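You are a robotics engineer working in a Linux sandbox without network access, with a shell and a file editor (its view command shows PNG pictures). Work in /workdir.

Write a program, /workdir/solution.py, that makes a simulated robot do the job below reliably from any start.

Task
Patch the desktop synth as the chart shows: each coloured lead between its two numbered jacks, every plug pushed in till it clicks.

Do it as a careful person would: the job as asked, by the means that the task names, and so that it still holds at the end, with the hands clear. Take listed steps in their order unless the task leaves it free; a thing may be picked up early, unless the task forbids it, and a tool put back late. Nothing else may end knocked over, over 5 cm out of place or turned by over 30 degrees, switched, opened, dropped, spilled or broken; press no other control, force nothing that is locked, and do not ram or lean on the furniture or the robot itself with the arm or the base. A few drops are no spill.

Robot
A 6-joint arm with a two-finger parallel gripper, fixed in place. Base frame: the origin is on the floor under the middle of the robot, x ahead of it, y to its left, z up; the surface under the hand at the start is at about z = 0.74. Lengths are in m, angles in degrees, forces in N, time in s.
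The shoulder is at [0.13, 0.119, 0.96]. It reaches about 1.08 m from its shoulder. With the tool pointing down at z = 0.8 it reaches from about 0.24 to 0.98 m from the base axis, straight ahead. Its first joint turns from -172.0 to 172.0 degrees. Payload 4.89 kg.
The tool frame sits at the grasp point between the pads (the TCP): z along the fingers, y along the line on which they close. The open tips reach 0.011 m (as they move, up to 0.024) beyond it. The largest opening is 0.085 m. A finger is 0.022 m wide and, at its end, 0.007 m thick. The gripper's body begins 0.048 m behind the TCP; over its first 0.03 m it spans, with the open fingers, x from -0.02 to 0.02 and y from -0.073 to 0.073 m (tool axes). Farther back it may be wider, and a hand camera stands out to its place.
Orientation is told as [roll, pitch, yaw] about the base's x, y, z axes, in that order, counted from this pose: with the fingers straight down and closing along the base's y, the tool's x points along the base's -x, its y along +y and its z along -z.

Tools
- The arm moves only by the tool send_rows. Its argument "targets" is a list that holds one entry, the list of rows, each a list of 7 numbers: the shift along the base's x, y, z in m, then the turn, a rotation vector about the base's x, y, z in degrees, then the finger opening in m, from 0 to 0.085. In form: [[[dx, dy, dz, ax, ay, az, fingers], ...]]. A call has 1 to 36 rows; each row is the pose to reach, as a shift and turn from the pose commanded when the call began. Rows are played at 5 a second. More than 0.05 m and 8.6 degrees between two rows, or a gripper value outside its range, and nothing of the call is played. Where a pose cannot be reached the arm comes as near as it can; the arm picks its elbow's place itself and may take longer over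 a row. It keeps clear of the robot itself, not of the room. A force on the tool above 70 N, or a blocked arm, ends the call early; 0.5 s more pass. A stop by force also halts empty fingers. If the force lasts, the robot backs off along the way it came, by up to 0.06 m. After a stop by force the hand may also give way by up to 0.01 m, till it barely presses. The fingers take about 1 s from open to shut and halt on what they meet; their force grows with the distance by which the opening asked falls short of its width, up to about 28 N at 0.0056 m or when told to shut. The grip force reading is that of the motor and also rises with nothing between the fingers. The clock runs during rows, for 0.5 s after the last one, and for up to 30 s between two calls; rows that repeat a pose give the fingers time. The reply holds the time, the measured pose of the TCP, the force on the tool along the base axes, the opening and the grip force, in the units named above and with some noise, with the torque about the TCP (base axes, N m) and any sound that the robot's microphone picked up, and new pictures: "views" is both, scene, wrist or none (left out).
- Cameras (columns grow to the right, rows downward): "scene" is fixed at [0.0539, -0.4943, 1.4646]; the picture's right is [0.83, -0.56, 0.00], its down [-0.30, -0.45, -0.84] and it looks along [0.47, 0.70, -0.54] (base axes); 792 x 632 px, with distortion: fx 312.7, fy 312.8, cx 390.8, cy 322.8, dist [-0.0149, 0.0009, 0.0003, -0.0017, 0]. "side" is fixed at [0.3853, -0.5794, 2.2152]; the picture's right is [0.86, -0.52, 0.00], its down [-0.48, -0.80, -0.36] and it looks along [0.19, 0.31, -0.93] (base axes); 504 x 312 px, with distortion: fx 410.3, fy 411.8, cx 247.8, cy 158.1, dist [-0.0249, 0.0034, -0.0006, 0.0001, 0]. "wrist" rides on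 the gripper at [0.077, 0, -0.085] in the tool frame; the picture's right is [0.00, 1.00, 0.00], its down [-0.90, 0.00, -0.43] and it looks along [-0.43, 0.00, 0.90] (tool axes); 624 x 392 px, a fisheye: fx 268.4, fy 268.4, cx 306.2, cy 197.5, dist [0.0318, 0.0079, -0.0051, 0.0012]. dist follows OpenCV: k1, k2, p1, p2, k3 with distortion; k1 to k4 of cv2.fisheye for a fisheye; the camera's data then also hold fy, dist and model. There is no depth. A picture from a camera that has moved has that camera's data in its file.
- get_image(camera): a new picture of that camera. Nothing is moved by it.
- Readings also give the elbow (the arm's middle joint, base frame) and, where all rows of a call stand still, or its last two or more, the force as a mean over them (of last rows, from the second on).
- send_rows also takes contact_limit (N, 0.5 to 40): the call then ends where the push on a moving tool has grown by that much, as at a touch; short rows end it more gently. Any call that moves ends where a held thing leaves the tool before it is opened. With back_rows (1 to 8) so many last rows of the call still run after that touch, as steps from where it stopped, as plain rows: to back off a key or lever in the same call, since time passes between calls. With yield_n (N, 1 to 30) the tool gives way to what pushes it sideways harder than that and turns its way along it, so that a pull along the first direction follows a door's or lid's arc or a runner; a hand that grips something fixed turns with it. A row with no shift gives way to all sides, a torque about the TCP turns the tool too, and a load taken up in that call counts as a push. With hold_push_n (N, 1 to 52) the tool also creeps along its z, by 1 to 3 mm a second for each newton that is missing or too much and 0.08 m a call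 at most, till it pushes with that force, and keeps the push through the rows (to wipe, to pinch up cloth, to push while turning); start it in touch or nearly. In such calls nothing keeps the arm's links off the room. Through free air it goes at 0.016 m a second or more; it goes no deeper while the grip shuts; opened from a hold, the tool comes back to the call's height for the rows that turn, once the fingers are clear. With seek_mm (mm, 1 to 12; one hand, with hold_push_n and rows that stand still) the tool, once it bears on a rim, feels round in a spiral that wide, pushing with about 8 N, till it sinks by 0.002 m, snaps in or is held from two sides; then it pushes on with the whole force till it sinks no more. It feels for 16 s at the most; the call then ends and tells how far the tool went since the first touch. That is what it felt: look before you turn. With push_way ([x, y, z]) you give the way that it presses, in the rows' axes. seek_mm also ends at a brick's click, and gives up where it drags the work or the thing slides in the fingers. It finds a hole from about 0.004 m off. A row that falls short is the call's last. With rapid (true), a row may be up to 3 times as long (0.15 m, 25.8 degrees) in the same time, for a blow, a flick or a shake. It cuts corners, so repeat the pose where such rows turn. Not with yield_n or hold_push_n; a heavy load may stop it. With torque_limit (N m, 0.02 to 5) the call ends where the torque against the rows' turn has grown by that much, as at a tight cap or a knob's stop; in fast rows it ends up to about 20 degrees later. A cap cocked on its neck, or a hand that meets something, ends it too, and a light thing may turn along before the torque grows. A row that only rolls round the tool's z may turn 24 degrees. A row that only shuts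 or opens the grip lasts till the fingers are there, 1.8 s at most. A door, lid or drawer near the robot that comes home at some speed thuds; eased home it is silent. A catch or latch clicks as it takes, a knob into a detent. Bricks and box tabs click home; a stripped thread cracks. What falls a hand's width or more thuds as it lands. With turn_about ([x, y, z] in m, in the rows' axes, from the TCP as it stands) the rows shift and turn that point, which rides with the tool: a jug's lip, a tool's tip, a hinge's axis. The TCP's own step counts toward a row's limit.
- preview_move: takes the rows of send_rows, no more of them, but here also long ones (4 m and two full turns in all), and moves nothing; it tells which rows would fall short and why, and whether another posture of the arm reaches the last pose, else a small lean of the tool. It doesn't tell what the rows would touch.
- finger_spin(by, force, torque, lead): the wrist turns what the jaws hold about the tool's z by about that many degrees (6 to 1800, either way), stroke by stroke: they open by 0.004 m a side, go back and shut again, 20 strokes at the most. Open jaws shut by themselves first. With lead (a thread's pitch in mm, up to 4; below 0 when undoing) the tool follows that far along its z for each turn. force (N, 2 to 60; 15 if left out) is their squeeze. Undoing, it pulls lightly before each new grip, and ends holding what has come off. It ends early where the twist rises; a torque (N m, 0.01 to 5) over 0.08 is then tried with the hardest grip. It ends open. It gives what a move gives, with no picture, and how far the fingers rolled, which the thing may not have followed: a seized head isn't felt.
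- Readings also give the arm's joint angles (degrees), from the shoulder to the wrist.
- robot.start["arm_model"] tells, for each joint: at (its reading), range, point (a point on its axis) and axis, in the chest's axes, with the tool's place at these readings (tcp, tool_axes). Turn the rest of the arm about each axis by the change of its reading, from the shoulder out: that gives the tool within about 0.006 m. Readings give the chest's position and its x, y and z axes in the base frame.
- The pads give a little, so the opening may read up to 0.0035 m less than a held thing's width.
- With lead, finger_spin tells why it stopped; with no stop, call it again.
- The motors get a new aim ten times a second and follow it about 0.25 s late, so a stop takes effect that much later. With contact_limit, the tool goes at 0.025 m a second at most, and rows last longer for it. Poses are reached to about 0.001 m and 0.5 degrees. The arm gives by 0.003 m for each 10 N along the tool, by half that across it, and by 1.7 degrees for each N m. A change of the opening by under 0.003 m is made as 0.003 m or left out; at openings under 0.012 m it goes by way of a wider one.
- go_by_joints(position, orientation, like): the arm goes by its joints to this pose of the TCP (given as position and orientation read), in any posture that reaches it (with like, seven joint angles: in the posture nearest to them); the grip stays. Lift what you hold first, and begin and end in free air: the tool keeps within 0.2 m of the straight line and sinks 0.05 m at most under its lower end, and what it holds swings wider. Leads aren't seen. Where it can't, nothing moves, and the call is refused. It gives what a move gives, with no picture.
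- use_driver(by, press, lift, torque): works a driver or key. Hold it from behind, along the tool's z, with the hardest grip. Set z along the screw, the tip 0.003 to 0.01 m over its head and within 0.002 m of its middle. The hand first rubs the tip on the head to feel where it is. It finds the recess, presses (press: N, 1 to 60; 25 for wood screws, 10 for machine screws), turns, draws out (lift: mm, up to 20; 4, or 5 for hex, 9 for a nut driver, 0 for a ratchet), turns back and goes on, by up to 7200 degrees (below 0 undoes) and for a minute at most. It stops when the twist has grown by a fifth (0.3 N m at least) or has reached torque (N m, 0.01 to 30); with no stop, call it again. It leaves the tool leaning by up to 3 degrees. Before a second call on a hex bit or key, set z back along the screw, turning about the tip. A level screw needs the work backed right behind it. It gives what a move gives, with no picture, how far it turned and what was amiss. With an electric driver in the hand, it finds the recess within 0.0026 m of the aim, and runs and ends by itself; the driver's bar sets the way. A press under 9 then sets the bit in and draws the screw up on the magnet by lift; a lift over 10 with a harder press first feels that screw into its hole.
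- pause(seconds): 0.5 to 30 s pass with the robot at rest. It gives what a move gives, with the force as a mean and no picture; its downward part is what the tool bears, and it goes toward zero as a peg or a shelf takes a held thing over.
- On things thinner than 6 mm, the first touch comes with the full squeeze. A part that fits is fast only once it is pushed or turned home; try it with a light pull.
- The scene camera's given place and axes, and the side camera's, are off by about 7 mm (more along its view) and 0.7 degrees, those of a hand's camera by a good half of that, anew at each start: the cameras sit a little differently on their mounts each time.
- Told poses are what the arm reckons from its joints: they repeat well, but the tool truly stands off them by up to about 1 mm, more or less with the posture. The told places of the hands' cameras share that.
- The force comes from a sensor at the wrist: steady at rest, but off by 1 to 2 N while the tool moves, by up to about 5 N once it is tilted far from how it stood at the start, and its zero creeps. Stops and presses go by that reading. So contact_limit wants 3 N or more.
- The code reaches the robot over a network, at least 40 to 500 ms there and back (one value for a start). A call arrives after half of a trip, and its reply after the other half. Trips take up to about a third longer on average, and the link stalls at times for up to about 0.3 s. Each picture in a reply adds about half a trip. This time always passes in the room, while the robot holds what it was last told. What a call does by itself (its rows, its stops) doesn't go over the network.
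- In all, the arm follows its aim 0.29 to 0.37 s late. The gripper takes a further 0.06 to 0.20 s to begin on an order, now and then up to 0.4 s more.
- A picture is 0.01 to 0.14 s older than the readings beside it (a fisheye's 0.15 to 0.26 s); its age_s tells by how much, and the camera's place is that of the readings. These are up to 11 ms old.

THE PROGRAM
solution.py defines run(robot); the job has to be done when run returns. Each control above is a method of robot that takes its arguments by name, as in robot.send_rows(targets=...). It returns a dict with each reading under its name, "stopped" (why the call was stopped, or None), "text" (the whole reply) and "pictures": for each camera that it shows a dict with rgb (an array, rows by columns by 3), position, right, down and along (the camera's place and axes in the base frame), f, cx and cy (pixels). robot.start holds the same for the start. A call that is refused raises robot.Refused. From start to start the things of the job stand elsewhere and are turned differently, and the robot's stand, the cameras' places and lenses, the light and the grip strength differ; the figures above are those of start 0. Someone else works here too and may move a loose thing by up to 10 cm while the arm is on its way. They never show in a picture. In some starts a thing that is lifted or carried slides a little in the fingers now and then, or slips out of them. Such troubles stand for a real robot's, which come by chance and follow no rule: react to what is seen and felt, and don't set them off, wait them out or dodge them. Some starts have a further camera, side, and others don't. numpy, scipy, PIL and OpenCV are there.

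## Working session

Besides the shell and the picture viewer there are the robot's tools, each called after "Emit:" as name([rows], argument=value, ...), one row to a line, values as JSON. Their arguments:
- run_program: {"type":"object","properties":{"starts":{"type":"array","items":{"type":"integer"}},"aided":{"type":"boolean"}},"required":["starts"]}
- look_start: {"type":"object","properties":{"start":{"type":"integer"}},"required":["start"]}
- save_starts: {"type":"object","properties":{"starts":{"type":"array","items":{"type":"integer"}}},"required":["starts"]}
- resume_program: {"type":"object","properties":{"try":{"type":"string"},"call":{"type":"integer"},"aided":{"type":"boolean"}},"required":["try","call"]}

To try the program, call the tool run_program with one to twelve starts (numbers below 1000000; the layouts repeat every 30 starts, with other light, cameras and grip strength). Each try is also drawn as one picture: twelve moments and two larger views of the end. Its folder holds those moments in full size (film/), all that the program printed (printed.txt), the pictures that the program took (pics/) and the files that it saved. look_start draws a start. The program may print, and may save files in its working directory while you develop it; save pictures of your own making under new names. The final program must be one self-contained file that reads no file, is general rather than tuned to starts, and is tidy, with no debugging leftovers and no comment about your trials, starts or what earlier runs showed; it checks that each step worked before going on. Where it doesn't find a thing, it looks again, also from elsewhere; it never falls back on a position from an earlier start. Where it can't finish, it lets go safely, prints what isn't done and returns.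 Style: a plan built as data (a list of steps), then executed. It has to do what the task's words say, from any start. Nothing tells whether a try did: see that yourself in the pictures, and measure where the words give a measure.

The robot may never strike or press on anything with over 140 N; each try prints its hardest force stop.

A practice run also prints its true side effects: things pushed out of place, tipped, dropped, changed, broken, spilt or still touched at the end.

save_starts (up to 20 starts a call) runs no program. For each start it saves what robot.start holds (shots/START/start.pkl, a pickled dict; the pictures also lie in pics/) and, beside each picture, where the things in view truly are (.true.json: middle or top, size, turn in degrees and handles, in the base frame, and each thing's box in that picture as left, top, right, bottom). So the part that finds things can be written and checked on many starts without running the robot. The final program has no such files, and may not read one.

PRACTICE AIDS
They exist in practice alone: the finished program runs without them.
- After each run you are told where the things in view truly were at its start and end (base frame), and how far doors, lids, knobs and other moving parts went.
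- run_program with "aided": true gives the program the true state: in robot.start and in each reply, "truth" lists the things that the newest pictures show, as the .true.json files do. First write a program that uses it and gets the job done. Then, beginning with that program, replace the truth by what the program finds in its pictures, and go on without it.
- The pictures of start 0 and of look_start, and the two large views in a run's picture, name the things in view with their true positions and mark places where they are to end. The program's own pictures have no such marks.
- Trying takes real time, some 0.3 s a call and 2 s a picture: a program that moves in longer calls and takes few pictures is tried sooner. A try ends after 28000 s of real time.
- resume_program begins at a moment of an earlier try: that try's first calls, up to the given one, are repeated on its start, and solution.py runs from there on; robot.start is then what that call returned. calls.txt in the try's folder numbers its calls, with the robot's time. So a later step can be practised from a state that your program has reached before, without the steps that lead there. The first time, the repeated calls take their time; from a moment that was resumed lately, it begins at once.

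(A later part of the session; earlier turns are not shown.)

```bash
cd /workdir; sed -n 1,75p runs/012_start46/log.txt | cut -c1-200 | sed 's/STOP in row/STOP/; s/: the force on the tool changed by as much.\{0,12\}//'
```

```text
1 t=3.2 find_synth.measure_synth  [ 369.2 -114.4  939.8] 0.0 15.1 -0.1 F [-0.  -0.3 -0.1] w 0.0853     PIC
2 t=5.4 find_synth.measure_synth  [ 370.  -236.2  861.3] 22.7 18.0 15.2 F [ 0.  -0.8  0. ] w 0.0853     PIC
3 t=7.4 find_synth.measure_synth  [ 390.9 -115.7  842.2] 0.6 10.0 0.0 F [ 0.1 -0.   0.2] w 0.0853     PIC
4 t=9.4 find_synth.measure_synth  [375.7   3.9 861.6] -21.3 12.1 -15.3 F [-0.9  0.5 -0.4] w 0.0853     PIC
5 t=11.1 find_synth.measure_synth  [-90.   -0.3  80.3] 0.3 10.1 0.0 F [-0.2  0.  -0.4] w 0.0275     
6 t=13.2 find_synth.measure_synth.touch_down  [ -89.8 -200.4   -2.4] 0.3 10.0 -0.1 F [-0.2 -0.4  0. ] w 0.0275     
7 t=15.7 find_synth.measure_synth.touch_down cont [ -89.7 -200.   -45.9] 0.3 10.0 -0.2 F [0.1 0.1 0.5] w 0.0275     
8 t=17.4 find_synth.measure_synth.touch_down cont [ -89.9 -200.2  -50.3] 0.2 10.0 -0.1 F [-0.1 -0.4  1.2] w 0.0275 STOP 6
9 t=18.3 find_synth.measure_synth.touch_down  [ -89.9 -200.2  -50.3] 0.2 10.0 -0.2 F [-0.2 -0.5  0.9] w 0.0275     
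10 t=23.0 read_chart  [200.  280.2 200. ] -0.3 53.8 0.3 F [-0.6 -1.4  0.8] w 0.0275     PIC
   chart {'red': [1, 3], 'yellow': [4, 6], 'blue': [5, 8], 'green': [9, 11], 'white': [10, 13]} synth [ 0.4348 -0.1083  0.7993] 0.52 fix [ 0.005   0.0042 -0.0052 -0.0065  0.0035  0.0042]
===== pick red 1
11 t=26.2 pick.search  [250.3 360.3 124.8] -0.1 -0.1 0.2 F [0.  0.1 0.1] w 0.0275     PIC
   seen ['[238 429 -38] 1 m0.95', '[238 469 -38] 0 m0.95', '[121 472 -38] -179 m0.61', '[122 472 -38] -180 m0.60', '[122 472 -38] -179 m0.60'] TRUE [([255, 468, -37], 0, 0), ([256, 428, -37], 0, 0)]
12 t=28.9 pick.look_closer  [238.  429.2  41.8] 0.6 9.9 0.0 F [ 0.3 -0.1 -0. ] w 0.0275     PIC
   seen ['[235 429 -38] 0 m0.96', '[236 469 -38] 0 m0.96', '[145 475 -38] 172 m0.65', '[145 475 -38] 172 m0.65', '[145 474 -38] 172 m0.65'] TRUE [([255, 468, -37], 0, 0), ([256, 428, -37], 0, 0)]
   take [235 429 -38] 0 m0.96 [10.  0.]
13 t=30.3 pick.touch_down  [235.3 429.5  12.1] 0.1 9.9 0.0 F [0.4 0.  0.5] w 0.0275     
14 t=32.7 pick.touch_down cont [235.5 429.1 -30.5] 0.1 9.9 0.0 F [-0.2  0.   0.1] w 0.0275     red off [ 1.6 -1.2 -6.8] yaw 0 rise 0 
15 t=35.1 pick.touch_down cont [235.5 429.2 -38.6] 0.1 9.9 0.0 F [ 0.3 -0.3  0.7] w 0.0275 STOP 9f [ 1.6 -1.3  1.3] yaw 0 rise 0 
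16 t=36.1 pick.touch_down  [235.5 429.2 -38.6] 0.1 9.9 0.0 F [0.1 0.  0.4] w 0.0275     red off [ 1.6 -1.3  1.3] yaw 0 rise 0 
17 t=37.8 pick.grip  [235.5 429.  -37.9] 0.1 9.9 0.0 F [ 0.3 -0.2  0.8] w 0.014     red off [ 1.6 -0.1  0.6] yaw 0 rise 0 
18 t=38.9 pick  [235.4 428.8 -13.1] 0.1 9.9 0.0 F [-0.3  0.1 -0.8] w 0.014     red off [0.7 0.1 0.8] yaw 0 rise 0 
===== lay_out red 3 1
19 t=43.3 lay_out  [115.2 429.  359.8] 0.1 10.1 0.1 F [ 0.4  0.1 -0.7] w 0.014     red off [ 0.9 -0.   0.9] yaw 0 rise 0 
20 t=46.8 lay_out  [-75.3 375.8 359.6] -60.2 10.1 -0.1 F [ 0.   0.3 -0.7] w 0.014     red off [ 1.3 -0.7  1.1] yaw 1 rise 0 
21 t=48.5 lay_out  [-75.  375.8 289.9] -60.2 10.1 -0.1 F [-0.3  0.4  0.2] w 0.014     red off [ 1.2 -0.9  0.8] yaw 1 rise 0 
22 t=50.9 lay_out  [-74.8 355.9 239.7] -60.2 10.1 -0.1 F [ 0.4  0.6 -0.5] w 0.014     red off [0.7 0.1 1. ] yaw 1 rise 0 
23 t=55.0 lay_out  [-75.3 135.2  59.9] -60.2 10.3 -0.0 F [-0.1  0.3  0.3] w 0.014     red off [1.3 0.7 0.8] yaw -0 rise 0 
===== insert red 3
24 t=57.7 insert  [-77.2 135.8  40.4] -0.0 10.5 -18.0 F [-0.7  0.1 -0.3] w 0.014     red off [1.6 0.2 1. ] yaw -4 rise 1 
25 t=59.6 insert.find_hole  [-61.3 136.2  -0.5] -0.0 10.5 -18.0 F [-0.7 -0.1 -0.3] w 0.014     red off [0.7 0.7 0.9] yaw -4 rise 1 
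26 t=63.7 insert.find_hole cont [-41.4 136.6  -0.3] 0.3 9.8 -17.8 F [-1.4 -0.1 -0.2] w 0.014 STOP 15 [0.9 0.8 1. ] yaw -3 rise 0 
27 t=64.6 insert.find_hole  [-43.9 136.9  -0.2] 0.2 9.9 -18.0 F [-2.1  2.9 -2.8] w 0.014     red off [1.4 0.5 0.9] yaw -3 rise 0 
28 t=76.6 insert.find_hole hold,seek,push [-36.  136.4   0.6] -0.7 9.0 -16.1 F [-7.8  1.2 -1.5] w 0.0132 STOP 6: it sank and bears again, or is held from t    red off [ 0.4 -0.1 -0.3] yaw -2 ri
   hole [-0.   0.2 -0.1] above 0.1
29 t=79.4 insert.push_home cont [-28.  135.7  -1.7] -0.0 8.2 -18.0 F [-1.4 -0.8 -0.3] w 0.0132 STOP 9f [-6.5  1.7  2.1] yaw -2 rise 1 
30 t=80.3 insert.push_home  [-28.  135.7  -1.7] 0.1 8.2 -18.0 F [-0.8 -0.9 -0.2] w 0.0132     red off [-6.5  1.7  2.1] yaw -3 rise 1 
31 t=81.8 insert.push_home.withdraw.grip  [-28.1 135.6  -1.7] -0.4 8.2 -18.0 F [-1.1 -0.2 -0.5] w 0.022     red off [-6.5  0.3  2.1] yaw -1 rise 1 
32 t=83.2 insert.push_home.withdraw  [-31.6 145.   26. ] -0.4 8.2 -18.0 F [-1.   0.4 -0.9] w 0.022     
===== confirm red 3
33 t=85.5 confirm.inspect  [ 18.  135.9 124.7] 0.1 0.2 0.0 F [-0.1  0.9 -0.1] w 0.022     PIC
   gap 3 11.7 0.9 TRUE [([-16, 135, 1], -2, 1)]
34 t=87.7 confirm.regrip  [-41.5 148.3  38.1] -0.2 10.1 -18.0 F [-0.   0.2 -0.4] w 0.022     
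35 t=90.3 confirm.regrip cont [-34.8 135.5  -0.4] -0.2 10.1 -18.0 F [-0.5  0.4 -0.3] w 0.022     red off [0.2 0.5 0.8] yaw -1 rise 1 
36 t=92.2 confirm.regrip.grip  [-34.8 136.1  -0.6] 0.1 10.0 -17.9 F [-0.8  0.7 -0.4] w 0.0132     red off [0.3 1.3 0.9] yaw -3 rise 1 
37 t=94.6 confirm.push_home cont [-29.5 135.4  -2.1] 0.2 8.1 -18.0 F [-1.1 -0.7  0.1] w 0.0132 STOP 8f [-5.   2.   2.5] yaw -3 rise 1 
38 t=95.5 confirm.push_home  [-29.5 135.4  -2.1] 0.2 8.1 -18.0 F [-0.6 -0.5  0.1] w 0.0132     red off [-5.   1.   2.5] yaw -3 rise 1 
39 t=97.1 confirm.push_home.withdraw.grip  [-29.6 135.4  -2.1] -0.3 8.1 -18.0 F [-0.7  0.4 -0.4] w 0.022     red off [-5.   0.6  2.8] yaw -1 rise 0 
40 t=98.4 confirm.push_home.withdraw  [-33.8 145.   25.6] -0.3 8.1 -18.0 F [ 0.1  0.4 -0.2] w 0.022     
41 t=100.7 confirm.inspect  [ 17.2 135.7 125. ] -0.2 0.2 0.1 F [-0.2  0.6 -0.1] w 0.022     PIC
   gap 3 12.0 0.91 TRUE [([-16, 135, 1], -2, 0)]
42 t=102.9 confirm.regrip  [-42.2 148.8  37.3] -0.0 9.9 -18.1 F [-0.1  0.4 -0.6] w 0.022     
43 t=105.5 confirm.regrip cont [-34.1 136.4   0.1] 0.1 9.9 -18.1 F [-1.  -0.1  0.1] w 0.022     red off [-0.4 -0.4  0.6] yaw -2 rise 0 
44 t=107.2 confirm.regrip.grip  [-34.3 136.1   0.1] 0.2 9.8 -18.1 F [-0.8 -0.2  0.1] w 0.0132     red off [-0.3  1.2  0.3] yaw -3 rise 1 
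45 t=109.5 confirm.push_home cont [-29.3 135.6  -1.9] 0.1 8.1 -18.2 F [-29.7  -3.4   1.4] w 0.0132     red off [-5.2  1.7  2.3] yaw -3 rise 1 
46 t=111.5 confirm.push_home cont [-17.1 135.4  -2.2] 0.4 9.0 -18.3 F [-27.2  -3.8  -0.2] w 0.0127     red off [-15.4   2.    2.5] yaw -3 rise 1 
47 t=112.6 confirm.push_home cont [-17.  135.4  -2.3] 0.4 9.1 -18.3 F [-24.2  -1.5   1.5] w 0.0127     red off [-15.6   2.    2.6] yaw -3 rise 1 
48 t=113.5 confirm.push_home  [-16.9 135.3  -2.3] 0.4 9.4 -18.2 F [-1.7 -2.1 -0.6] w 0.0132     red off [-15.7   2.1   2.6] yaw -3 rise 1 
49 t=115.2 confirm.push_home.withdraw.grip  [-16.7 135.9  -0. ] -0.0 10.3 -18.1 F [-2.8 -0.9 -2. ] w 0.0215     red off [-15.8   1.1   0.7] yaw -2 rise 0 
50 t=116.6 confirm.push_home.withdraw  [-21.8 145.3  27.9] -0.1 10.2 -18.1 F [-0.8  0.  -0.6] w 0.0215     red off [-10.8  -8.3 -27.2] yaw -1 rise 0 
51 t=118.9 confirm.inspect  [ 17.4 136.  125.1] -0.2 -0.1 0.1 F [-0.3  0.5 -0.1] w 0.0215     PIC
   gap 3 10.2 0.91 TRUE [([-14, 136, 1], -2, 0)]
52 t=121.1 confirm.regrip  [-40.4 149.1  37.1] -0.1 9.8 -17.9 F [-0.   0.4 -0.6] w 0.0215     
53 t=123.7 confirm.regrip cont [-33.  135.9   0.1] 0.4 10.1 -18.2 F [-1.   0.5 -0.1] w 0.0215     red off [0.5 1.1 0.6] yaw -2 rise 0 
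54 t=125.4 confirm.regrip.grip  [-32.9 136.2  -0. ] 0.7 10.0 -18.2 F [-0.7  1.6 -0.2] w 0.0132     red off [0.4 0.8 0.4] yaw -2 rise 1 
55 t=127.5 confirm.push_home cont [-28.3 135.7  -1.7] 0.1 8.3 -18.1 F [-28.5   0.5   2.5] w 0.0132     red off [-3.3  1.6  2.1] yaw -3 rise 1 
56 t=129.3 confirm.push_home cont [-18.3 135.5  -2.3] 0.1 8.4 -18.2 F [-24.3  -1.8  -0.2] w 0.0132     red off [-13.2   1.8   2.7] yaw -3 rise 1 
57 t=130.4 confirm.push_home cont [-18.3 135.5  -2.3] 0.2 8.5 -18.2 F [-24.6  -1.7  -0.2] w 0.0132     red off [-13.2   1.8   2.7] yaw -3 rise 1 
58 t=132.2 confirm.push_home  [-18.3 135.5  -2.1] 0.5 9.4 -18.0 F [-1.1  2.4 -6. ] w 0.0132     red off [-13.3   1.6   2.4] yaw -2 rise 1 
59 t=135.6 confirm.push_home.withdraw.grip  [-18.1 135.2  -3.9] -0.2 9.9 -17.9 F [-1.1  0.6 -0.2] w 0.022     red off [-13.5   0.4   4.5] yaw -0 rise 0 
60 t=136.9 confirm.push_home.withdraw  [-23.7 144.8  28.1] -0.2 10.0 -17.9 F [-1.1  0.7 -0.5] w 0.022     
61 t=139.2 confirm.inspect  [ 17.2 135.7 127.1] -0.0 0.1 0.0 F [-0.3  1.   0.1] w 0.022     PIC
   gap 3 9.2 0.91 TRUE [([-13, 135, 1], -1, 0)]
62 t=141.4 confirm.regrip  [-39.3 148.3  39.1] -0.0 9.9 -18.1 F [-0.2  0.8 -0.3] w 0.022     
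```

```bash
cd /workdir; grep -h "gap\|hole\|take\|SETBACK\|END" runs/012_start43/log.txt | grep -v "t=" | cut -c1-120 | head -42; grep -c seek runs/012_start43/log.txt
```

```text
   take [237 428 -38] 1 m0.97 [10.  0.]
   hole [-0. -1. -0.] above -0.1
   gap 3 -0.2 0.94 TRUE [([-3, 135, 1], 0, 0)]
   take [-112  305  -53] 67 m0.95 [10.  0.]
   hole [-0.  -0.9  0. ] above 0.3
   gap 1 -0.6 0.93 TRUE [([-3, 203, 1], 0, 1)]
   take [236 388 -38] 0 m0.96 [10.  0.]
   hole [ 0.  -1.   0.2] above -0.1
   gap 4 -0.0 0.92 TRUE [([-3, 101, 1], 0, 0)]
   take [-100  -67  -53] -64 m0.94 [10.  0.]
   hole [-0.  -0.6  0.2] above 0.0
   gap 6 -1.0 0.93 TRUE [([-3, 33, 1], 0, 0)]
   take [238 308 -38] -0 m0.97 [10.  0.]
   hole [-0.  -0.5 -0.1] above 0.4
   gap 5 0.1 0.97 TRUE [([-3, 67, 1], 0, 0)]
   take [-118 -106  -53] -69 m0.96 [10.  0.]
   hole [-0.  -0.8  0.6] above 0.1
   gap 8 -0.6 0.96 TRUE [([-3, -35, 1], 0, 0)]
   take [ 238 -263  -38] -0 m0.97 [10.  0.]
   hole [-0.  -0.9 -0.1] above 0.0
   gap 9 -0.7 0.96 TRUE [([-2, -69, 1], 0, 0)]
   take [-102 -244  -53] -65 m0.97 [10.  0.]
   hole [ 0.  -0.7  0.1] above -0.1
   gap 11 -0.7 0.95 TRUE [([-2, -137, 1], 1, 0)]
   take [ 238 -345  -38] -1 m0.94 [16.  0.]
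   hole [-0.  -0.8 -0.1] above 1.1
   gap 10 0.4 0.98 TRUE [([-2, -103, 1], 0, 0)]
   take [-107 -278  -53] -67 m0.95 [10.  0.]
   hole [ 0.  -0.6  0.2] above 0.1
   gap 13 -0.7 0.97 TRUE [([-2, -205, 1], 1, 1)]
   gap 1 -0.0 0.93 TRUE [([-3, 203, 1], 0, 0)]
   gap 3 -0.2 0.94 TRUE [([-3, 135, 1], 1, 0)]
   gap 4 -0.7 0.92 TRUE [([-3, 101, 1], 1, 0)]
   gap 6 -0.8 0.93 TRUE [([-3, 33, 1], 1, 0)]
   gap 5 -0.1 0.97 TRUE [([-3, 67, 1], 1, 0)]
   gap 8 -0.5 0.96 TRUE [([-3, -35, 1], 1, 0)]
   gap 9 -0.7 0.96 TRUE [([-2, -69, 1], 1, 0)]
   gap 11 -1.2 0.96 TRUE [([-2, -137, 1], 1, 0)]
   gap 10 -0.0 0.98 TRUE [([-2, -103, 1], 0, 0)]
   gap 13 -0.4 0.96 TRUE [([-2, -205, 1], 1, 1)]
END 10 t 518.2 cpu 17
0
```

```bash
cd /workdir && wc -l src/*.py && cat build.sh && cat src/1_head.py src/2_arm.py
```

```text
   89 src/1_head.py
  137 src/2_arm.py
  248 src/3_view.py
  119 src/4_plugs.py
   30 src/5_chart.py
  432 src/6_job.py
   82 src/9_dev.py
 1137 total
#!/bin/bash
cd /workdir
if [ "$1" = final ]; then cat src/[1-6]_*.py > solution.py; else cat src/[1-6]_*.py src/9_dev.py $2 > solution.py; fi
python3 -m py_compile solution.py && wc -l solution.py
"""Patch the desktop synth as its chart shows.

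Each lead is lifted by one plug and laid out in front of the panel.  That plug is pushed into its
jack, and the other is then picked off the bench for the second jack.

Places on the bench are told in the synth's frame: the origin is the middle jack, u points into
the panel, v to the left along it and h up.  A hand pose is [x, y, z, yaw, tilt, roll] of the spot
between the fingertips where a plug is held.  Lengths are in metres and angles in degrees.
"""
from collections import Counter
from dataclasses import dataclass, replace
from itertools import product

import cv2
import numpy as np
from scipy.optimize import least_squares, minimize
from scipy.spatial.transform import Rotation

UP = np.array([0.0, 0.0, 1.0])
FINGERS_DOWN = np.diag([-1.0, 1.0, -1.0])

# The synth, its board and the bench.
JACKS = 13
PITCH = 0.034
JACK_RINGS = [(0.0036, 0.1), (0.0079, 0.8), (0.0105, 0.2), (0.0125, 1.0)]  # radius, brightness
BENCH_Z = 0.74
BENCH_H, BOARD_H, TOP_H = -0.060, -0.045, 0.087
SYNTH_U, SYNTH_V = (-0.011, 0.080), (-0.236, 0.236)
BOARD_U, BOARD_V = (-0.040, 0.305), (-0.412, 0.495)
BENCH_U, BENCH_V = (-0.230, 0.320), (-0.470, 0.550)
OBSTACLES = [(SYNTH_U, SYNTH_V, TOP_H), (BOARD_U, BOARD_V, BOARD_H),
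             ((0.31, 0.60), (0.06, 0.52), 0.21),  # the chart
             ((-0.40, 0.60), (0.52, 0.90), 0.10),  # the furniture beside the bench
             ((-0.40, 0.60), (-0.90, -0.48), 0.11)]

# The chart, which stands behind the board and has a row of dots for the jacks.
CHART_ROW = (0.37, 0.29, 0.13)
CHART_PITCH = 0.025
CHART_DOTS = ([(0.0062, 0.0), (0.0100, 1.0)], [(0.0053, 1.0), (0.0068, 0.0), (0.0095, 0.6)])

# A plug, measured along its axis from the spot where it is held.
RADIUS = 0.007
COLLAR, PIN = 0.022, 0.030
BODY_PROFILE = [(-0.036, 0.002), (-0.0145, 0.002), (-0.014, 0.0034), (-0.0075, 0.0034),
                (-0.004, RADIUS), (0.020, RADIUS)]  # place, radius
METAL_PROFILE = [(0.020, RADIUS), (COLLAR, RADIUS), (0.0225, 0.0032), (0.051, 0.0032)]

# Colours, as the logarithms of red and of blue over green; a lead's are told against the wood's.
WOOD = (0.19, -0.35)
HUES = {"red": (1.0, 0.18), "yellow": (0.03, -1.1), "blue": (-0.56, 0.95),
        "green": (-0.97, -0.35), "white": (-0.125, 0.26)}

# The arm and its hand.
SHOULDER = np.array([0.06, 0.0, 0.96])
ARM_OFFSET, WRIST_OFFSET, WRIST_LENGTH = 0.1333, 0.0997, 0.242
ARM_SPAN = (0.151, 0.817)
HOLD_DEPTH = 0.020  # from the TCP to the held plug's axis
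HAND_SECTIONS = [(-0.0046, 0.011, 0.021), (0.030, 0.012, 0.028), (0.042, 0.020, 0.047),
                 (0.090, 0.022, 0.066), (0.110, 0.040, 0.052), (0.200, 0.045, 0.045)]  # up, half sizes
CAMERA_BOX = [(-0.105, -0.065), (-0.020, 0.020), (0.100, 0.140)]
TILT = 10.0  # leaning back keeps the fingers off the knobs
OPEN, AJAR, SHUT = 0.028, 0.022, 0.0


class Setback(Exception):
    """A step did not work out, and the plan has to be made anew."""


def turn(axis, degrees):
    return Rotation.from_euler(axis, degrees, degrees=True).as_matrix()


def wrap(angle, middle=0.0):
    return (angle - middle + 180.0) % 360.0 - 180.0 + middle


def direction(yaw, rise=0.0):
    yaw, rise = np.radians(yaw), np.radians(rise)
    return np.array([np.cos(yaw) * np.cos(rise), np.sin(yaw) * np.cos(rise), np.sin(rise)])


def bearing(vector):
    return np.degrees(np.arctan2(vector[1], vector[0]))


def shifted(pose, shift):
    return np.r_[pose[:3] + shift, pose[3:]]


# ---------------------------------------------------------------- the arm

def hand_axes(pose):
    """The ways ahead, to the left and up along the hand."""
    return turn("ZYX", [pose[3], -pose[4], pose[5]])


def tool_frame(pose):
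    """The TCP's place and axes at a hand pose."""
    axes = hand_axes(pose) @ FINGERS_DOWN
    return pose[:3] - HOLD_DEPTH * axes[:, 2], axes


def hand_points():
    """Points all over the hand, in its own axes."""
    heights, longs, wides = np.transpose(HAND_SECTIONS)
    body = [(x * np.interp(z, heights, longs), y * np.interp(z, heights, wides), z)
            for z in np.union1d(heights, np.arange(0, heights[-1], 0.01))
            for x, y in product((-1, 0, 1), np.linspace(-1, 1, 7))]
    return np.array(body + list(product(*CAMERA_BOX)))


HAND = hand_points()


def posture(pose):
    """The first joint's angle at a hand pose, and how far inside the arm's reach the pose lies."""
    up = hand_axes(pose)[:, 2]
    wrist = pose[:3] + (HOLD_DEPTH + WRIST_LENGTH) * up - SHOULDER
    radius = np.hypot(*wrist[:2])
    swing = bearing(wrist) - np.degrees(np.arcsin(min(ARM_OFFSET / radius, 1)))
    side = direction(swing + 90)
    back = np.cross(up, side)
    span = np.linalg.norm(wrist - ARM_OFFSET * side + WRIST_OFFSET * back / np.linalg.norm(back))
    return swing, min(span - ARM_SPAN[0], ARM_SPAN[1] - span, radius - 1.5 * ARM_OFFSET)


def slack(pose):
    return posture(pose)[1]


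def unwound(pose):
    """The pose with its yaw inside the range of the wrist's last joint."""
    swing = posture(pose)[0]
    return np.r_[pose[:3], swing + np.clip(wrap(pose[3] - swing), -165, 165), pose[4:]]


def leant(pose):
    """The pose with the hand leaning just enough to bring it into reach."""
    lean = np.zeros(6)
    for _ in range(4):
        now = slack(pose + lean)
        if now > 0.0059:
            break
        slope = np.array([slack(pose + lean + nudge) for nudge in np.eye(6)[4:]]) - now
        lean[4:] += (0.006 - now) * slope / (slope @ slope + 1e-9)
        lean *= 35 / max(np.linalg.norm(lean), 35)
    return pose + lean


def steps_between(start, goal, step):
    """The poses, one for each row, that lead from a start to a goal."""
    fine = np.array([start] + [leant(pose) for pose in np.linspace(start, goal, 21)[1:]])
    change = np.diff(fine, axis=0)
    spin = np.linalg.norm(change[:, 3:], axis=1)
    length = np.linalg.norm(change[:, :3], axis=1) + HOLD_DEPTH * np.radians(spin)
    rows = np.r_[0, np.cumsum(np.maximum(length / step, spin / 7) + 1e-9)]
    marks = np.linspace(0, rows[-1], int(np.ceil(rows[-1])) + 1)[1:]
    return list(np.transpose([np.interp(marks, rows, column) for column in fine.T]))


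class Arm:
    """Moves the hand through poses and keeps track of the pose last commanded."""

    def __init__(self, robot):
        self.robot = robot
        self.reply = robot.start
        self.opening = min(robot.start["width"], 0.085)
        self.aim = self.pose
        self.clicks = 0

    @property
    def pose(self):
        rotation = Rotation.from_euler("xyz", self.reply["orientation"], degrees=True)
        yaw, pitch, roll = rotation.as_euler("ZYX", degrees=True)
        joints = self.reply["joint angles"]
        place = self.reply["position"] + HOLD_DEPTH * rotation.apply(-UP)
        return np.r_[place, wrap(yaw, joints[0] - joints[-1]), -pitch, roll]

    @property
    def holds_plug(self):
        return self.opening == SHUT and 0.0105 < self.reply["width"] < 0.0165

    @property
    def holds_something(self):
        return self.opening == SHUT and self.reply["width"] > 0.001

    def rows(self, poses):
        start, start_axes = tool_frame(self.aim)
        rows = []
        for place, axes in map(tool_frame, poses):
            spin = Rotation.from_matrix(axes @ start_axes.T).as_rotvec(degrees=True)
            rows.append([*map(float, place - start), *map(float, spin), float(self.opening)])
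        return [rows]

    def move(self, *way, opening=None, step=0.045, ease=1, rest=0, views="none", **options):
        """Go through the poses, and tell whether the hand got to the end unhindered.

        Averaging over `ease` rows keeps a hanging lead from swinging; `rest` rows stand still.
        """
        if opening is not None:
            self.opening = opening
        poses = [self.aim]
        for goal in way:
            poses += steps_between(poses[-1], goal, step)
        padded = [poses[0]] * (ease - 1) + poses[1:] + [poses[-1]] * (ease - 1 + rest)
        poses = [np.mean(padded[k:k + ease], axis=0) for k in range(len(padded) - ease + 1)]
        while poses:
            count = 1
            while count < min(36, len(poses)) and abs(poses[count][3] - self.aim[3]) < 150:
                count += 1
            part, poses = poses[:count], poses[count:]
            self.reply = self.robot.send_rows(
                targets=self.rows(part), views="none" if poses else views, **options)
            self.clicks += "snap" in str(self.reply.get("heard", ""))
            if self.reply["stopped"] or "out of reach" in self.reply["text"]:
                self.aim = self.pose
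                return False
            self.aim = part[-1]
        if rest and not options:
            self.aim = (self.aim + self.pose) / 2
        return True

    def grip(self, opening):
        self.move(self.aim, opening=opening, rest=2)
```

```bash
cd /workdir && cat src/6_job.py src/9_dev.py
```

```text
# ---------------------------------------------------------------- the steps

PANEL_VIEWS = [(-0.060, 0.0, 0.14, 0, 15, 0), (-0.065, -0.12, 0.07, 22, 18, 15),
               (-0.042, 0.0, 0.05, 0, 10, 0), (-0.056, 0.12, 0.07, -22, 12, -15)]
CHART_VIEWS = [(0.20, 0.28, 0.20, 0, 54), (0.20, 0.20, 0.24, 0, 48), (0.14, 0.34, 0.26, 0, 50)]
LOOKOUTS = [(0.21, 0.36), (0.21, -0.32), (0.21, 0.0), (0.06, 0.38), (0.03, 0.0), (0.06, -0.35),
            (-0.11, 0.33), (-0.11, 0.0), (-0.11, -0.30)]
HOVERS = [(0, 0, 0.08), (0.02, 0.05, 0.18), (-0.02, -0.05, 0.18)]
GRASPS = sorted(product((10, 13, 16, 20, 25), (0, 4, -4, 8, -8)),
                key=lambda lean: 0.7 * lean[0] + 1.2 * abs(lean[1]))  # tilt, roll
FRONT_H, TRAVEL_H, HANG_H = 0.06, 0.125, 0.36
LANDING_U, LANDING_V = -0.075, 0.30


@dataclass
class Hold:
    """How the hand sits on the plug that it holds."""
    tilt: float = TILT
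    above: float = 0.0

    @property
    def ahead(self):
        """A hand that leans far back holds with the pads' heels, so it grips farther forward."""
        return 0.0004 * (self.tilt - TILT)


class Job:
    """What is known of the bench, and the steps that can be taken there."""

    def __init__(self, robot):
        self.arm = Arm(robot)
        self.first_views = [View(picture) for picture in robot.start["pictures"].values()]
        self.fix = np.zeros(6)
        self.synth = None
        self.chart = {}
        self.hold = Hold()
        self.seated = {}  # jack: colour
        self.clicked = set()
        self.astray = set()  # leads whose free plug can't be picked up
        self.expected = {}  # colour: where on the bench its free plug should lie
        self.lookout = LOOKOUTS[0]
        self.picks = []
        self.layings = Counter()

    # Moving about

    def look(self, *way, **options):
        self.arm.move(*way, rest=2, views="wrist", **options)
        return View(self.arm.reply["pictures"]["wrist"], self.fix)

    def over(self, goal):
        """The way to a pose that passes over the synth and the leads."""
        ends = (self.arm.aim, goal)
        change = np.abs(goal - self.arm.aim)
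        if max(change[:2]) < 0.015 and change[3] < 20:
            return [goal]
        level = BENCH_Z - BENCH_H + TRAVEL_H
        if self.synth:
            in_front = all(self.synth.local(end[:3])[0] < -0.06 for end in ends)
            level = self.synth.origin[2] + (FRONT_H if in_front else TRAVEL_H)
        return [np.r_[end[:2], level, end[3:]] for end in ends if end[2] < level - 0.005] + [goal]

    def carry(self, *way, **options):
        arrived = self.arm.move(*way, **options)
        if not self.arm.holds_plug:
            raise Setback("the plug has left the fingers")
        return arrived

    def clearance(self, pose):
        """How far the hand keeps from all that stands higher than its fingertips."""
        points = self.synth.local(pose[:3] + HAND @ hand_axes(pose).T)
        plugs = [((-0.04, 0), (jack_v(jack) - RADIUS, jack_v(jack) + RADIUS), RADIUS)
                 for jack in self.seated]
        room = [np.linalg.norm(points - points.clip((us[0], vs[0], -1), (us[1], vs[1], h)), axis=1)
                for us, vs, h in OBSTACLES + plugs if h > self.synth.local(pose[:3])[2]]
        return np.min(room)

    def touch_down(self, pose):
        """Lower the fingertips to what lies under a pose, and tell the height of that."""
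        arm = self.arm
        arm.move(*self.over(shifted(pose, 0.05 * UP)))
        if arm.move(shifted(pose, 0.007 * UP), step=0.012, contact_limit=8):
            arm.move(shifted(pose, -0.008 * UP), step=0.0015, contact_limit=4)
        touch = arm.pose
        arm.move(np.r_[touch[:2], touch[2] + 0.0005, pose[3:]])
        return touch[2] + min(HAND @ hand_axes(touch)[2])

    def withdraw(self, opening):
        """Open the fingers and draw them up off what they held."""
        self.arm.grip(opening)
        self.arm.move(shifted(self.arm.aim, 0.03 * hand_axes(self.arm.aim)[:, 2]), step=0.015)

    # Getting to know the bench

    def find_synth(self):
        views = list(self.first_views)
        for yaw in (None, -20, -60, -20, 20, 60):
            if yaw is not None:
                high = np.r_[0.5 * direction(yaw)[:2], BENCH_Z + 0.38, yaw, 0, 0]
                views.append(self.look(*self.over(high)))
            guess, score = guess_synth(views)
            if score > 2.5 and self.measure_synth(guess):
                return
        raise Setback("the synth was not found")

    def measure_synth(self, guess):
        """Fix the synth's place and the camera's mount by the jacks, and the height by touch."""
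        views = [self.look(*self.over(guess.pose(*PANEL_VIEWS[0])), opening=0.085)]
        synth = spot_synth(views[0], guess)
        if synth is None:
            return False
        views += [self.look(synth.pose(*pose)) for pose in PANEL_VIEWS[1:]]
        found = calibrate(views, synth)
        if found is None:
            return False
        self.fix, self.synth = found
        self.arm.move(self.synth.pose(-0.09, 0.0, 0.08), opening=OPEN)
        for v in (-0.2, -0.3):
            height = self.touch_down(self.synth.pose(-0.09, v, BENCH_H + RADIUS)) - BENCH_H
            if abs(height - self.synth.origin[2]) < 0.007:
                self.fix, self.synth = calibrate(views, self.synth, height) or found
                break
        return True

    def read_chart(self):
        for pose in CHART_VIEWS:
            self.chart = read_dots(self.look(*self.over(self.synth.pose(*pose))), self.synth)
            if self.chart:
                return
        raise Setback("the chart could not be read")

    # Picking up a plug

    def grasp_for(self, plug):
        """The best hand pose for picking up a plug and how awkward it is, or None."""
        for rank, (tilt, roll) in enumerate(GRASPS):
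            pose = unwound(np.r_[plug.place + Hold(tilt).ahead * plug.axis, plug.yaw, tilt, roll])
            if slack(pose) > 0.009 and self.clearance(pose) > 0.004:
                return pose, rank
        return None

    def plugs_in(self, view, colour):
        """The loose plugs of a colour in a picture that the hand can take."""
        barrels = [self.synth.point(-0.014, jack_v(jack), 0) for jack in self.seated]

        def in_a_jack(plug):
            ray = plug.place + RADIUS * plug.axis - view.place
            return any(np.linalg.norm(np.cross(barrel - view.place, ray)) < 0.016 * np.linalg.norm(ray)
                       for barrel in barrels)

        return [plug for plug in Sighting(view, colour).loose_plugs(self.synth)
                if plug.match > 0.75 and not in_a_jack(plug) and self.grasp_for(plug)]

    def search(self, colour, side):
        """Look over the bench for a plug; best is the one away from the side for the other."""
        def cost(plug):
            tried = sum(np.linalg.norm(plug.place - place) < 0.01 for place in self.picks)
            return (self.grasp_for(plug)[1] + 20 * tried + 30 * max(0.9 - plug.match, 0)
                    + 50 * side * plug.place @ self.synth.left)

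        first = self.expected.pop(colour, self.lookout)
        others = sorted(set(LOOKOUTS) - {first}, key=lambda spot: np.hypot(*np.subtract(spot, first)))
        if first == self.lookout:
            others.sort(key=lambda spot: spot not in LOOKOUTS[:2])
        for u, v in [first] + others:
            pose = self.synth.pose(min(u + 0.04, 0.25), np.clip(v, -0.36, 0.40), TRAVEL_H, 0, 0)
            plugs = self.plugs_in(self.look(*self.over(pose), opening=OPEN), colour)
            if plugs:
                if (u, v) in LOOKOUTS[:2]:
                    self.lookout = (u, v)
                return min(plugs, key=cost)
        self.astray.add(colour)
        raise Setback(f"no {colour} plug lies where it can be picked up")

    def look_closer(self, colour, plug):
        """See a plug anew from just above it."""
        grasp, _ = self.grasp_for(plug)
        for shift in HOVERS:
            view = self.look(*self.over(shifted(grasp, turn("z", plug.yaw) @ shift)))
            for seen in self.plugs_in(view, colour):
                if np.linalg.norm(seen.place - plug.place) < 0.02:
                    return seen
        self.picks.append(plug.place)
        raise Setback(f"the {colour} plug is no longer where it was")

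    def pick(self, colour, side=0):
        plug = self.look_closer(colour, self.search(colour, side))
        self.expected[colour] = tuple(self.synth.local(plug.place)[:2])
        self.picks.append(plug.place)
        if sum(np.linalg.norm(plug.place - place) < 0.02 for place in self.picks) > 2:
            self.astray.add(colour)
        grasp, _ = self.grasp_for(plug)
        rise = self.touch_down(grasp) + RADIUS - plug.place[2]
        if rise > 0.012:
            raise Setback(f"something is in the way of the {colour} plug")
        self.arm.grip(SHUT)
        if not self.arm.holds_plug:
            self.withdraw(OPEN)
            raise Setback(f"the fingers missed the {colour} plug")
        self.hold = Hold(grasp[4], self.arm.pose[2] - plug.place[2] - np.clip(rise, -0.002, 0.002))
        self.carry(shifted(self.arm.aim, 0.025 * UP), step=0.015)

    # Bringing a lead to the panel

    def best_way(self, colour, taken):
        """The jack to begin with, and the side of it on which the other plug is to be laid."""
        def merit(way):
            jack, side = way
            v = jack_v(jack) + 0.19 * side
            reach = slack(self.synth.pose(-0.10, v, BENCH_H + RADIUS, 60 * side))
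            crowded = any(abs(jack_v(other) - v) < 0.07 for other in taken)
            crossed = (jack == min(self.chart[colour])) == (side > 0)
            return (min(reach, 0.035) - 0.05 * crowded - 0.008 * crossed + 0.004 * side
                    - (not -0.31 < v < 0.41) - 0.02 * self.layings[colour, jack, side])

        return max(product(self.chart[colour], (-1, 1)), key=merit)

    def lay_out(self, colour, jack, side):
        """Hang the lead from the hand, and lay its free plug on the bench beside a jack."""
        self.layings[colour, jack, side] += 1
        self.astray.discard(colour)
        synth, tilt, heading = self.synth, self.hold.tilt, -60 * side
        u, v, _ = synth.local(self.arm.aim[:3])
        height = HANG_H
        if u > BOARD_U[0] and abs(v) < SYNTH_V[1]:
            height += 0.09
        elif u > BOARD_U[0]:
            v = np.sign(v) * np.clip(abs(v), 0.30, 0.43)
        land = jack_v(jack) + side * (LANDING_V - 0.06)
        self.carry(synth.pose(max(u - 0.12, LANDING_U), v, height, 0, tilt), step=0.03, ease=5)
        self.carry(synth.pose(LANDING_U, v, height, heading / 2, tilt),
                   synth.pose(LANDING_U, land, HANG_H, heading, tilt), ease=5)
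        self.carry(synth.pose(LANDING_U, land, 0.29, heading, tilt), step=0.02, ease=2)
        self.carry(synth.pose(LANDING_U, land - side * 0.02, 0.24, heading, tilt), step=0.007)
        arc = [synth.pose(LANDING_U, land - side * (LANDING_V - 0.06) * np.sin(angle),
                          FRONT_H + 0.185 * np.cos(angle), heading, tilt)
               for angle in np.radians([25, 45, 65, 90])]
        self.carry(*arc, step=0.025, ease=3)
        self.expected[colour] = (-0.11, jack_v(jack) + 0.19 * side)

    # Plugging in

    def seat_pose(self, jack):
        """The hand's pose with the held plug home in a jack, rolled as far as the reach asks."""
        poses = [self.synth.pose(self.hold.ahead - COLLAR, jack_v(jack), self.hold.above,
                                 0, self.hold.tilt, roll) for roll in range(-24, 25, 3)]
        return max(poses, key=lambda pose: min(slack(self.backed(pose, PIN + 0.016)), 0.01)
                   - 1e-5 * abs(pose[5]))

    def backed(self, pose, length):
        return shifted(pose, -length * self.synth.inward)

    def short_of(self, seat):
        return (seat - self.arm.pose)[:3] @ self.synth.inward

    def insert(self, colour, jack):
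        seat = self.seat_pose(jack)
        self.carry(*self.over(shifted(self.backed(seat, PIN + 0.025), 0.04 * UP)), step=0.03)
        for miss in (0, -0.006, 0.006):
            if self.find_hole(shifted(seat, miss * UP)):
                break
        else:
            raise Setback(f"the {colour} plug does not find jack {jack}")
        self.seated[jack] = colour
        self.push_home(jack, self.in_line(seat))

    def find_hole(self, seat):
        """Bring the pin to the panel and feel for the hole; tell whether it has gone in."""
        self.carry(shifted(self.backed(seat, PIN + 0.016), 0.008 * UP),
                   self.backed(seat, PIN + 0.009), step=0.015, rest=2)
        if self.carry(self.backed(seat, PIN - 0.013), step=0.0015, contact_limit=9):
            return True
        self.carry(self.backed(np.r_[self.arm.aim[:3], seat[3:]], 0.002))
        self.carry(self.arm.aim, rest=5, hold_push_n=8, seek_mm=4, push_way=list(self.synth.inward))
        if self.short_of(seat) < PIN - 0.009:
            return True
        self.carry(self.backed(self.arm.aim, 0.012), step=0.006)
        return False

    def in_line(self, seat):
        """The seat's pose, moved in line with the hole that the pin has found."""
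        pose, inward = self.arm.pose, self.synth.inward
        axis = hand_axes(pose) @ hand_axes(seat).T @ inward
        miss = pose[:3] + (self.short_of(seat) + COLLAR) * axis - seat[:3]
        return shifted(seat, miss - (miss @ inward) * inward)

    def push_home(self, jack, seat):
        """Push the held plug till it clicks or will go no farther, and let go of it."""
        arm, clicks, goal = self.arm, self.arm.clicks, self.backed(seat, -0.004)
        for _ in range(3):
            free = self.carry(goal, step=0.0025, rest=1, contact_limit=30)
            if arm.clicks > clicks:
                self.clicked.add(jack)
            if jack in self.clicked or not free:
                break
            goal = self.backed(goal, -0.004 - self.short_of(seat))
        arm.move(self.backed(arm.aim, (arm.aim - arm.pose)[:3] @ self.synth.inward))
        self.withdraw(AJAR)

    def inspect(self, colour, jack):
        """How far a plug stands out from its seat, or None if the jack has no such plug."""
        for aside in (0, 0.05, -0.05):
            view = self.look(*self.over(self.synth.pose(0.017, jack_v(jack) + aside, TRAVEL_H, 0, 0)))
            gap, match = Sighting(view, colour, front=0.008).seated_plug(self.synth, jack)
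            if match > 0.7:
                return gap
        return None

    def regrip(self, colour, jack, gap):
        """Take hold of a plug that sticks in its jack, and tell the hand's pose with it home."""
        self.hold = Hold()
        seat = self.seat_pose(jack)
        pose = self.backed(seat, max(gap, 0) + 0.001)
        self.arm.move(*self.over(shifted(pose, 0.04 * hand_axes(pose)[:, 2])), opening=AJAR, rest=2)
        if self.arm.move(pose, step=0.012, rest=1, contact_limit=8):
            self.arm.grip(SHUT)
        if not self.arm.holds_plug:
            self.withdraw(AJAR)
            raise Setback(f"the {colour} plug in jack {jack} could not be gripped")
        return self.backed(seat, 0.001)

    def confirm(self, colour, jack):
        """See that a plug is home, and push it again as long as it is not."""
        for pushes in range(5):
            gap = self.inspect(colour, jack)
            if gap is None:
                self.forget(jack)
                raise Setback(f"the {colour} plug is not in jack {jack}")
            if gap < 0.002 and (jack in self.clicked or pushes >= 2):
                self.clicked.add(jack)
                return
            self.clicked.discard(jack)
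            self.push_home(jack, self.regrip(colour, jack, gap))
        self.unplug(colour, jack)
        raise Setback(f"the {colour} plug does not click in jack {jack}")

    def forget(self, jack):
        self.clicked.discard(jack)
        self.expected[self.seated.pop(jack)] = (-0.11, jack_v(jack))

    def unplug(self, colour, jack):
        seat = self.regrip(colour, jack, self.inspect(colour, jack) or 0)
        self.clicked.discard(jack)
        if not self.carry(self.backed(seat, PIN + 0.02), step=0.003, contact_limit=30):
            self.withdraw(AJAR)
            raise Setback(f"the {colour} plug does not come out of jack {jack}")
        self.forget(jack)
        self.carry(shifted(self.arm.aim, 0.025 * UP), step=0.015)

    # Letting go

    def let_go(self, colour):
        """Lay what the hand still holds on a free spot before the panel, and open the fingers."""
        u, v, _ = self.synth.local(self.arm.pose[:3])
        if self.arm.holds_something:
            def merit(pose):
                there = self.synth.local(pose[:3])[1]
                free = min([abs(there - jack_v(jack)) for jack in self.seated] + [0.06])
                return min(slack(pose), 0.03) + free - 0.05 * abs(there - v)

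            spot = max((self.synth.pose(-0.11, there, BENCH_H + RADIUS, heading, self.hold.tilt)
                        for there in np.clip(v + np.linspace(-0.12, 0.12, 9), -0.36, 0.40)
                        for heading in (0, -50, 50)), key=merit)
            self.touch_down(leant(spot))
            u, v, _ = self.synth.local(spot[:3])
        if self.arm.opening == SHUT:
            self.expected[colour] = (u - 0.03, v)
            self.withdraw(AJAR)

    def stand_clear(self):
        self.arm.move(*self.over(self.synth.pose(-0.05, 0, 0.3)), opening=OPEN)


# ---------------------------------------------------------------- the plan

SETBACKS = 10  # for each lead, before it is left as it is


def lead_steps(job, colour, taken):
    """The steps that bring a lead from where it is now into its two jacks."""
    jacks = job.chart[colour]
    filled = [jack for jack in jacks if jack in job.seated]
    steps = [(Job.confirm, colour, jack) for jack in filled if jack not in job.clicked]
    if not filled or len(filled) == 1 and colour in job.astray:
        first, side = job.best_way(colour, taken - set(jacks))
        steps = [(Job.unplug, colour, filled[0]) if filled else (Job.pick, colour, side),
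                 (Job.lay_out, colour, first, side),
                 (Job.insert, colour, first),
                 (Job.confirm, colour, first)]
        filled = [first]
    for jack in set(jacks) - set(filled):
        steps += [(Job.pick, colour), (Job.insert, colour, jack), (Job.confirm, colour, jack)]
    return steps


def make_plan(job, colours):
    """The steps that are left: these leads in the chart's order, then a check of every plug."""
    plan, taken = [], set(job.seated)
    for colour in colours:
        plan += lead_steps(job, colour, taken)
        taken |= set(job.chart[colour])
    return plan + [(Job.confirm, colour, jack) for colour in colours for jack in job.chart[colour]]


def patch(job):
    """Carry out the plan, and make it anew after each setback."""
    setbacks = Counter()
    plan = make_plan(job, list(job.chart))
    while plan:
        action, colour, *details = plan.pop(0)
        try:
            action(job, colour, *details)
        except (Setback, job.arm.robot.Refused) as trouble:
            print(f"Setback: {trouble}.")
            setbacks[colour] += 1
            job.let_go(colour)
            plan = make_plan(job, [name for name in job.chart if setbacks[name] < SETBACKS])


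def run(robot):
    job = Job(robot)
    try:
        job.find_synth()
        job.read_chart()
        patch(job)
    except (Setback, robot.Refused) as trouble:
        print(f"Not done: {trouble}.")
    if job.synth:
        job.stand_clear()
    for colour, jacks in job.chart.items():
        for jack in set(jacks) - job.clicked:
            print(f"Not done: the {colour} plug is not home in jack {jack}.")


# ================================================================ development harness
import pickle, traceback, sys, time as _time
class _Proxy:
    def __init__(s, robot):
        s._r = robot; s.start = robot.start; s.Refused = robot.Refused; s.n = 0; s.log = open('log.txt', 'w'); s.job = None; s.colour = None; s.t = 0
        s.note(robot.start)
    def note(s, r):
        by = {}
        for t in r.get('truth') or []:
            by.setdefault(t['name'], {})[tuple(t['centre'])] = t
        s.now = {k: list(v.values()) for k, v in by.items()}
    def say(s, *a): print(*a, file=s.log, flush=True)
    def __getattr__(s, name):
        f = getattr(s._r, name)
        def call(**kw):
            r = f(**kw); s.n += 1
            fr = sys._getframe(1); names = []
            while fr and fr.f_code.co_name not in ('run', 'patch'):
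                if fr.f_code.co_name not in ('move', 'carry', '_w', 'look'): names.append(fr.f_code.co_name)
                fr = fr.f_back
            tag = '.'.join(names[::-1])
            s.note(r); j = s.job; sy = j.synth if j else None
            if 'position' in r:
                s.t = r['t']
                ro = Rotation.from_euler('xyz', r['orientation'], degrees=True); p = r['position'] + HOLD_DEPTH * ro.apply(-UP); e = ro.as_euler('ZYX', degrees=True)
                q = sy.local(p) if sy else p
                held = ''
                for k, ts in s.now.items():
                    for t in ts:
                        if 'plug' in k and np.linalg.norm(t['centre'] - p) < 0.03 and r['width'] < 0.03:
                            rise = t['tilt'] - 90; yaw = t['yaw'] + 90
                            if abs(wrap(yaw - e[0])) > 90: yaw, rise = yaw + 180, -rise
                            hp = np.array(t['centre']) - (COLLAR - 0.003) * direction(yaw, rise)
                            held = f" {k.split()[0]} off {((hp - p) @ turn('z', e[0]) * 1000).round(1)} yaw {wrap(yaw - e[0]):.0f} rise {rise}"
                opts = ','.join(k[:4] for k in kw if k not in ('targets', 'views'))
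                s.say(s.n, f"t={r['t']}", tag, opts, (q * 1000).round(1), f"{wrap(e[0] - (sy.yaw if sy else 0)):.1f} {-e[1]:.1f} {e[2]:.1f}", 'F', np.round(r.get('mean force', r['wrist_force']), 1), 'w', r['width'],
                      ('STOP ' + r['stopped'][8:60]) if r['stopped'] else '', 'SHORT' if 'out of reach' in r['text'] else '', ('HEARD ' + str(r['heard'])) if r.get('heard') else '', held, 'PIC' if r.get('pictures') else '')
            if r.get('pictures'):
                pickle.dump(dict(r, tag=tag, fix=j.fix, synth=(sy.origin, sy.yaw) if sy else None, seated=dict(j.seated), colour=s.colour), open(f'{s.n:03d}.pkl', 'wb'))
            return r
        return call

_run, _init, _P = run, Job.__init__, []
def _new_init(self, robot):
    _init(self, robot); robot.job = self
Job.__init__ = _new_init
def _hook(cls, name, before=None, after=None):
    f = getattr(cls, name)
    def _w(self, *a, **k):
        if before: before(self, *a)
        try: r = f(self, *a, **k)
        except Setback as e:
            if before: _P[0].say('!! SETBACK', e)
            raise
        if after: after(self, r, *a)
        return r
    setattr(cls, name, _w)
def _step(name):
    def b(self, *a):
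        if a: _P[0].colour = a[0]
        _P[0].say('=====', name, *a)
    return b
for _n in ('pick', 'lay_out', 'insert', 'confirm', 'unplug', 'let_go'): _hook(Job, _n, _step(_n))
def _loc(sy, p): return f"{(sy.local(p.place) * 1000).round().astype(int)} {wrap(p.yaw - sy.yaw):.0f} m{p.match:.2f}"
def _true(colour):
    sy = _P[0].job.synth
    return [((sy.local(np.array(t['centre'])) * 1000).round().astype(int).tolist(), round(wrap(t['yaw'] + 90 - sy.yaw)), t['tilt'] - 90) for t in _P[0].now.get(colour + ' synth plug', [])]
_hook(Sighting, 'loose_plugs', after=lambda self, r, sy: _P[0].say('   seen', [_loc(sy, p) for p in r if p.match > 0.6][:5], 'TRUE', _true(_P[0].colour)))
_hook(Sighting, 'seated_plug', after=lambda self, r, sy, jack: _P[0].say('   gap', jack, round(r[0] * 1000, 1), round(r[1], 2), 'TRUE', [t for t in _true(_P[0].colour) if abs(t[0][1] - jack_v(jack) * 1000) < 10]))
_hook(Job, 'look_closer', after=lambda self, r, *a: _P[0].say('   take', _loc(self.synth, r), self.grasp_for(r)[0][4:]))
_hook(Job, 'in_line', after=lambda self, r, seat: _P[0].say('   hole', ((r - seat)[:3] @ self.synth.axes * 1000).round(1), 'above', round(self.hold.above * 1000, 1)))
_hook(Job, 'read_chart', after=lambda self, r: _P[0].say('   chart', self.chart, 'synth', self.synth.origin.round(4), round(self.synth.yaw, 2), 'fix', self.fix.round(4)))
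def run(robot):
    np.set_printoptions(suppress=True, linewidth=200)
    p = _Proxy(robot); _P.append(p)
    try:
        _run(p)
    except Exception:
        p.say(traceback.format_exc()); print(traceback.format_exc()[-300:])
    p.say('END', len(p.job.clicked), 't', p.t, 'cpu', round(_time.process_time()))
```

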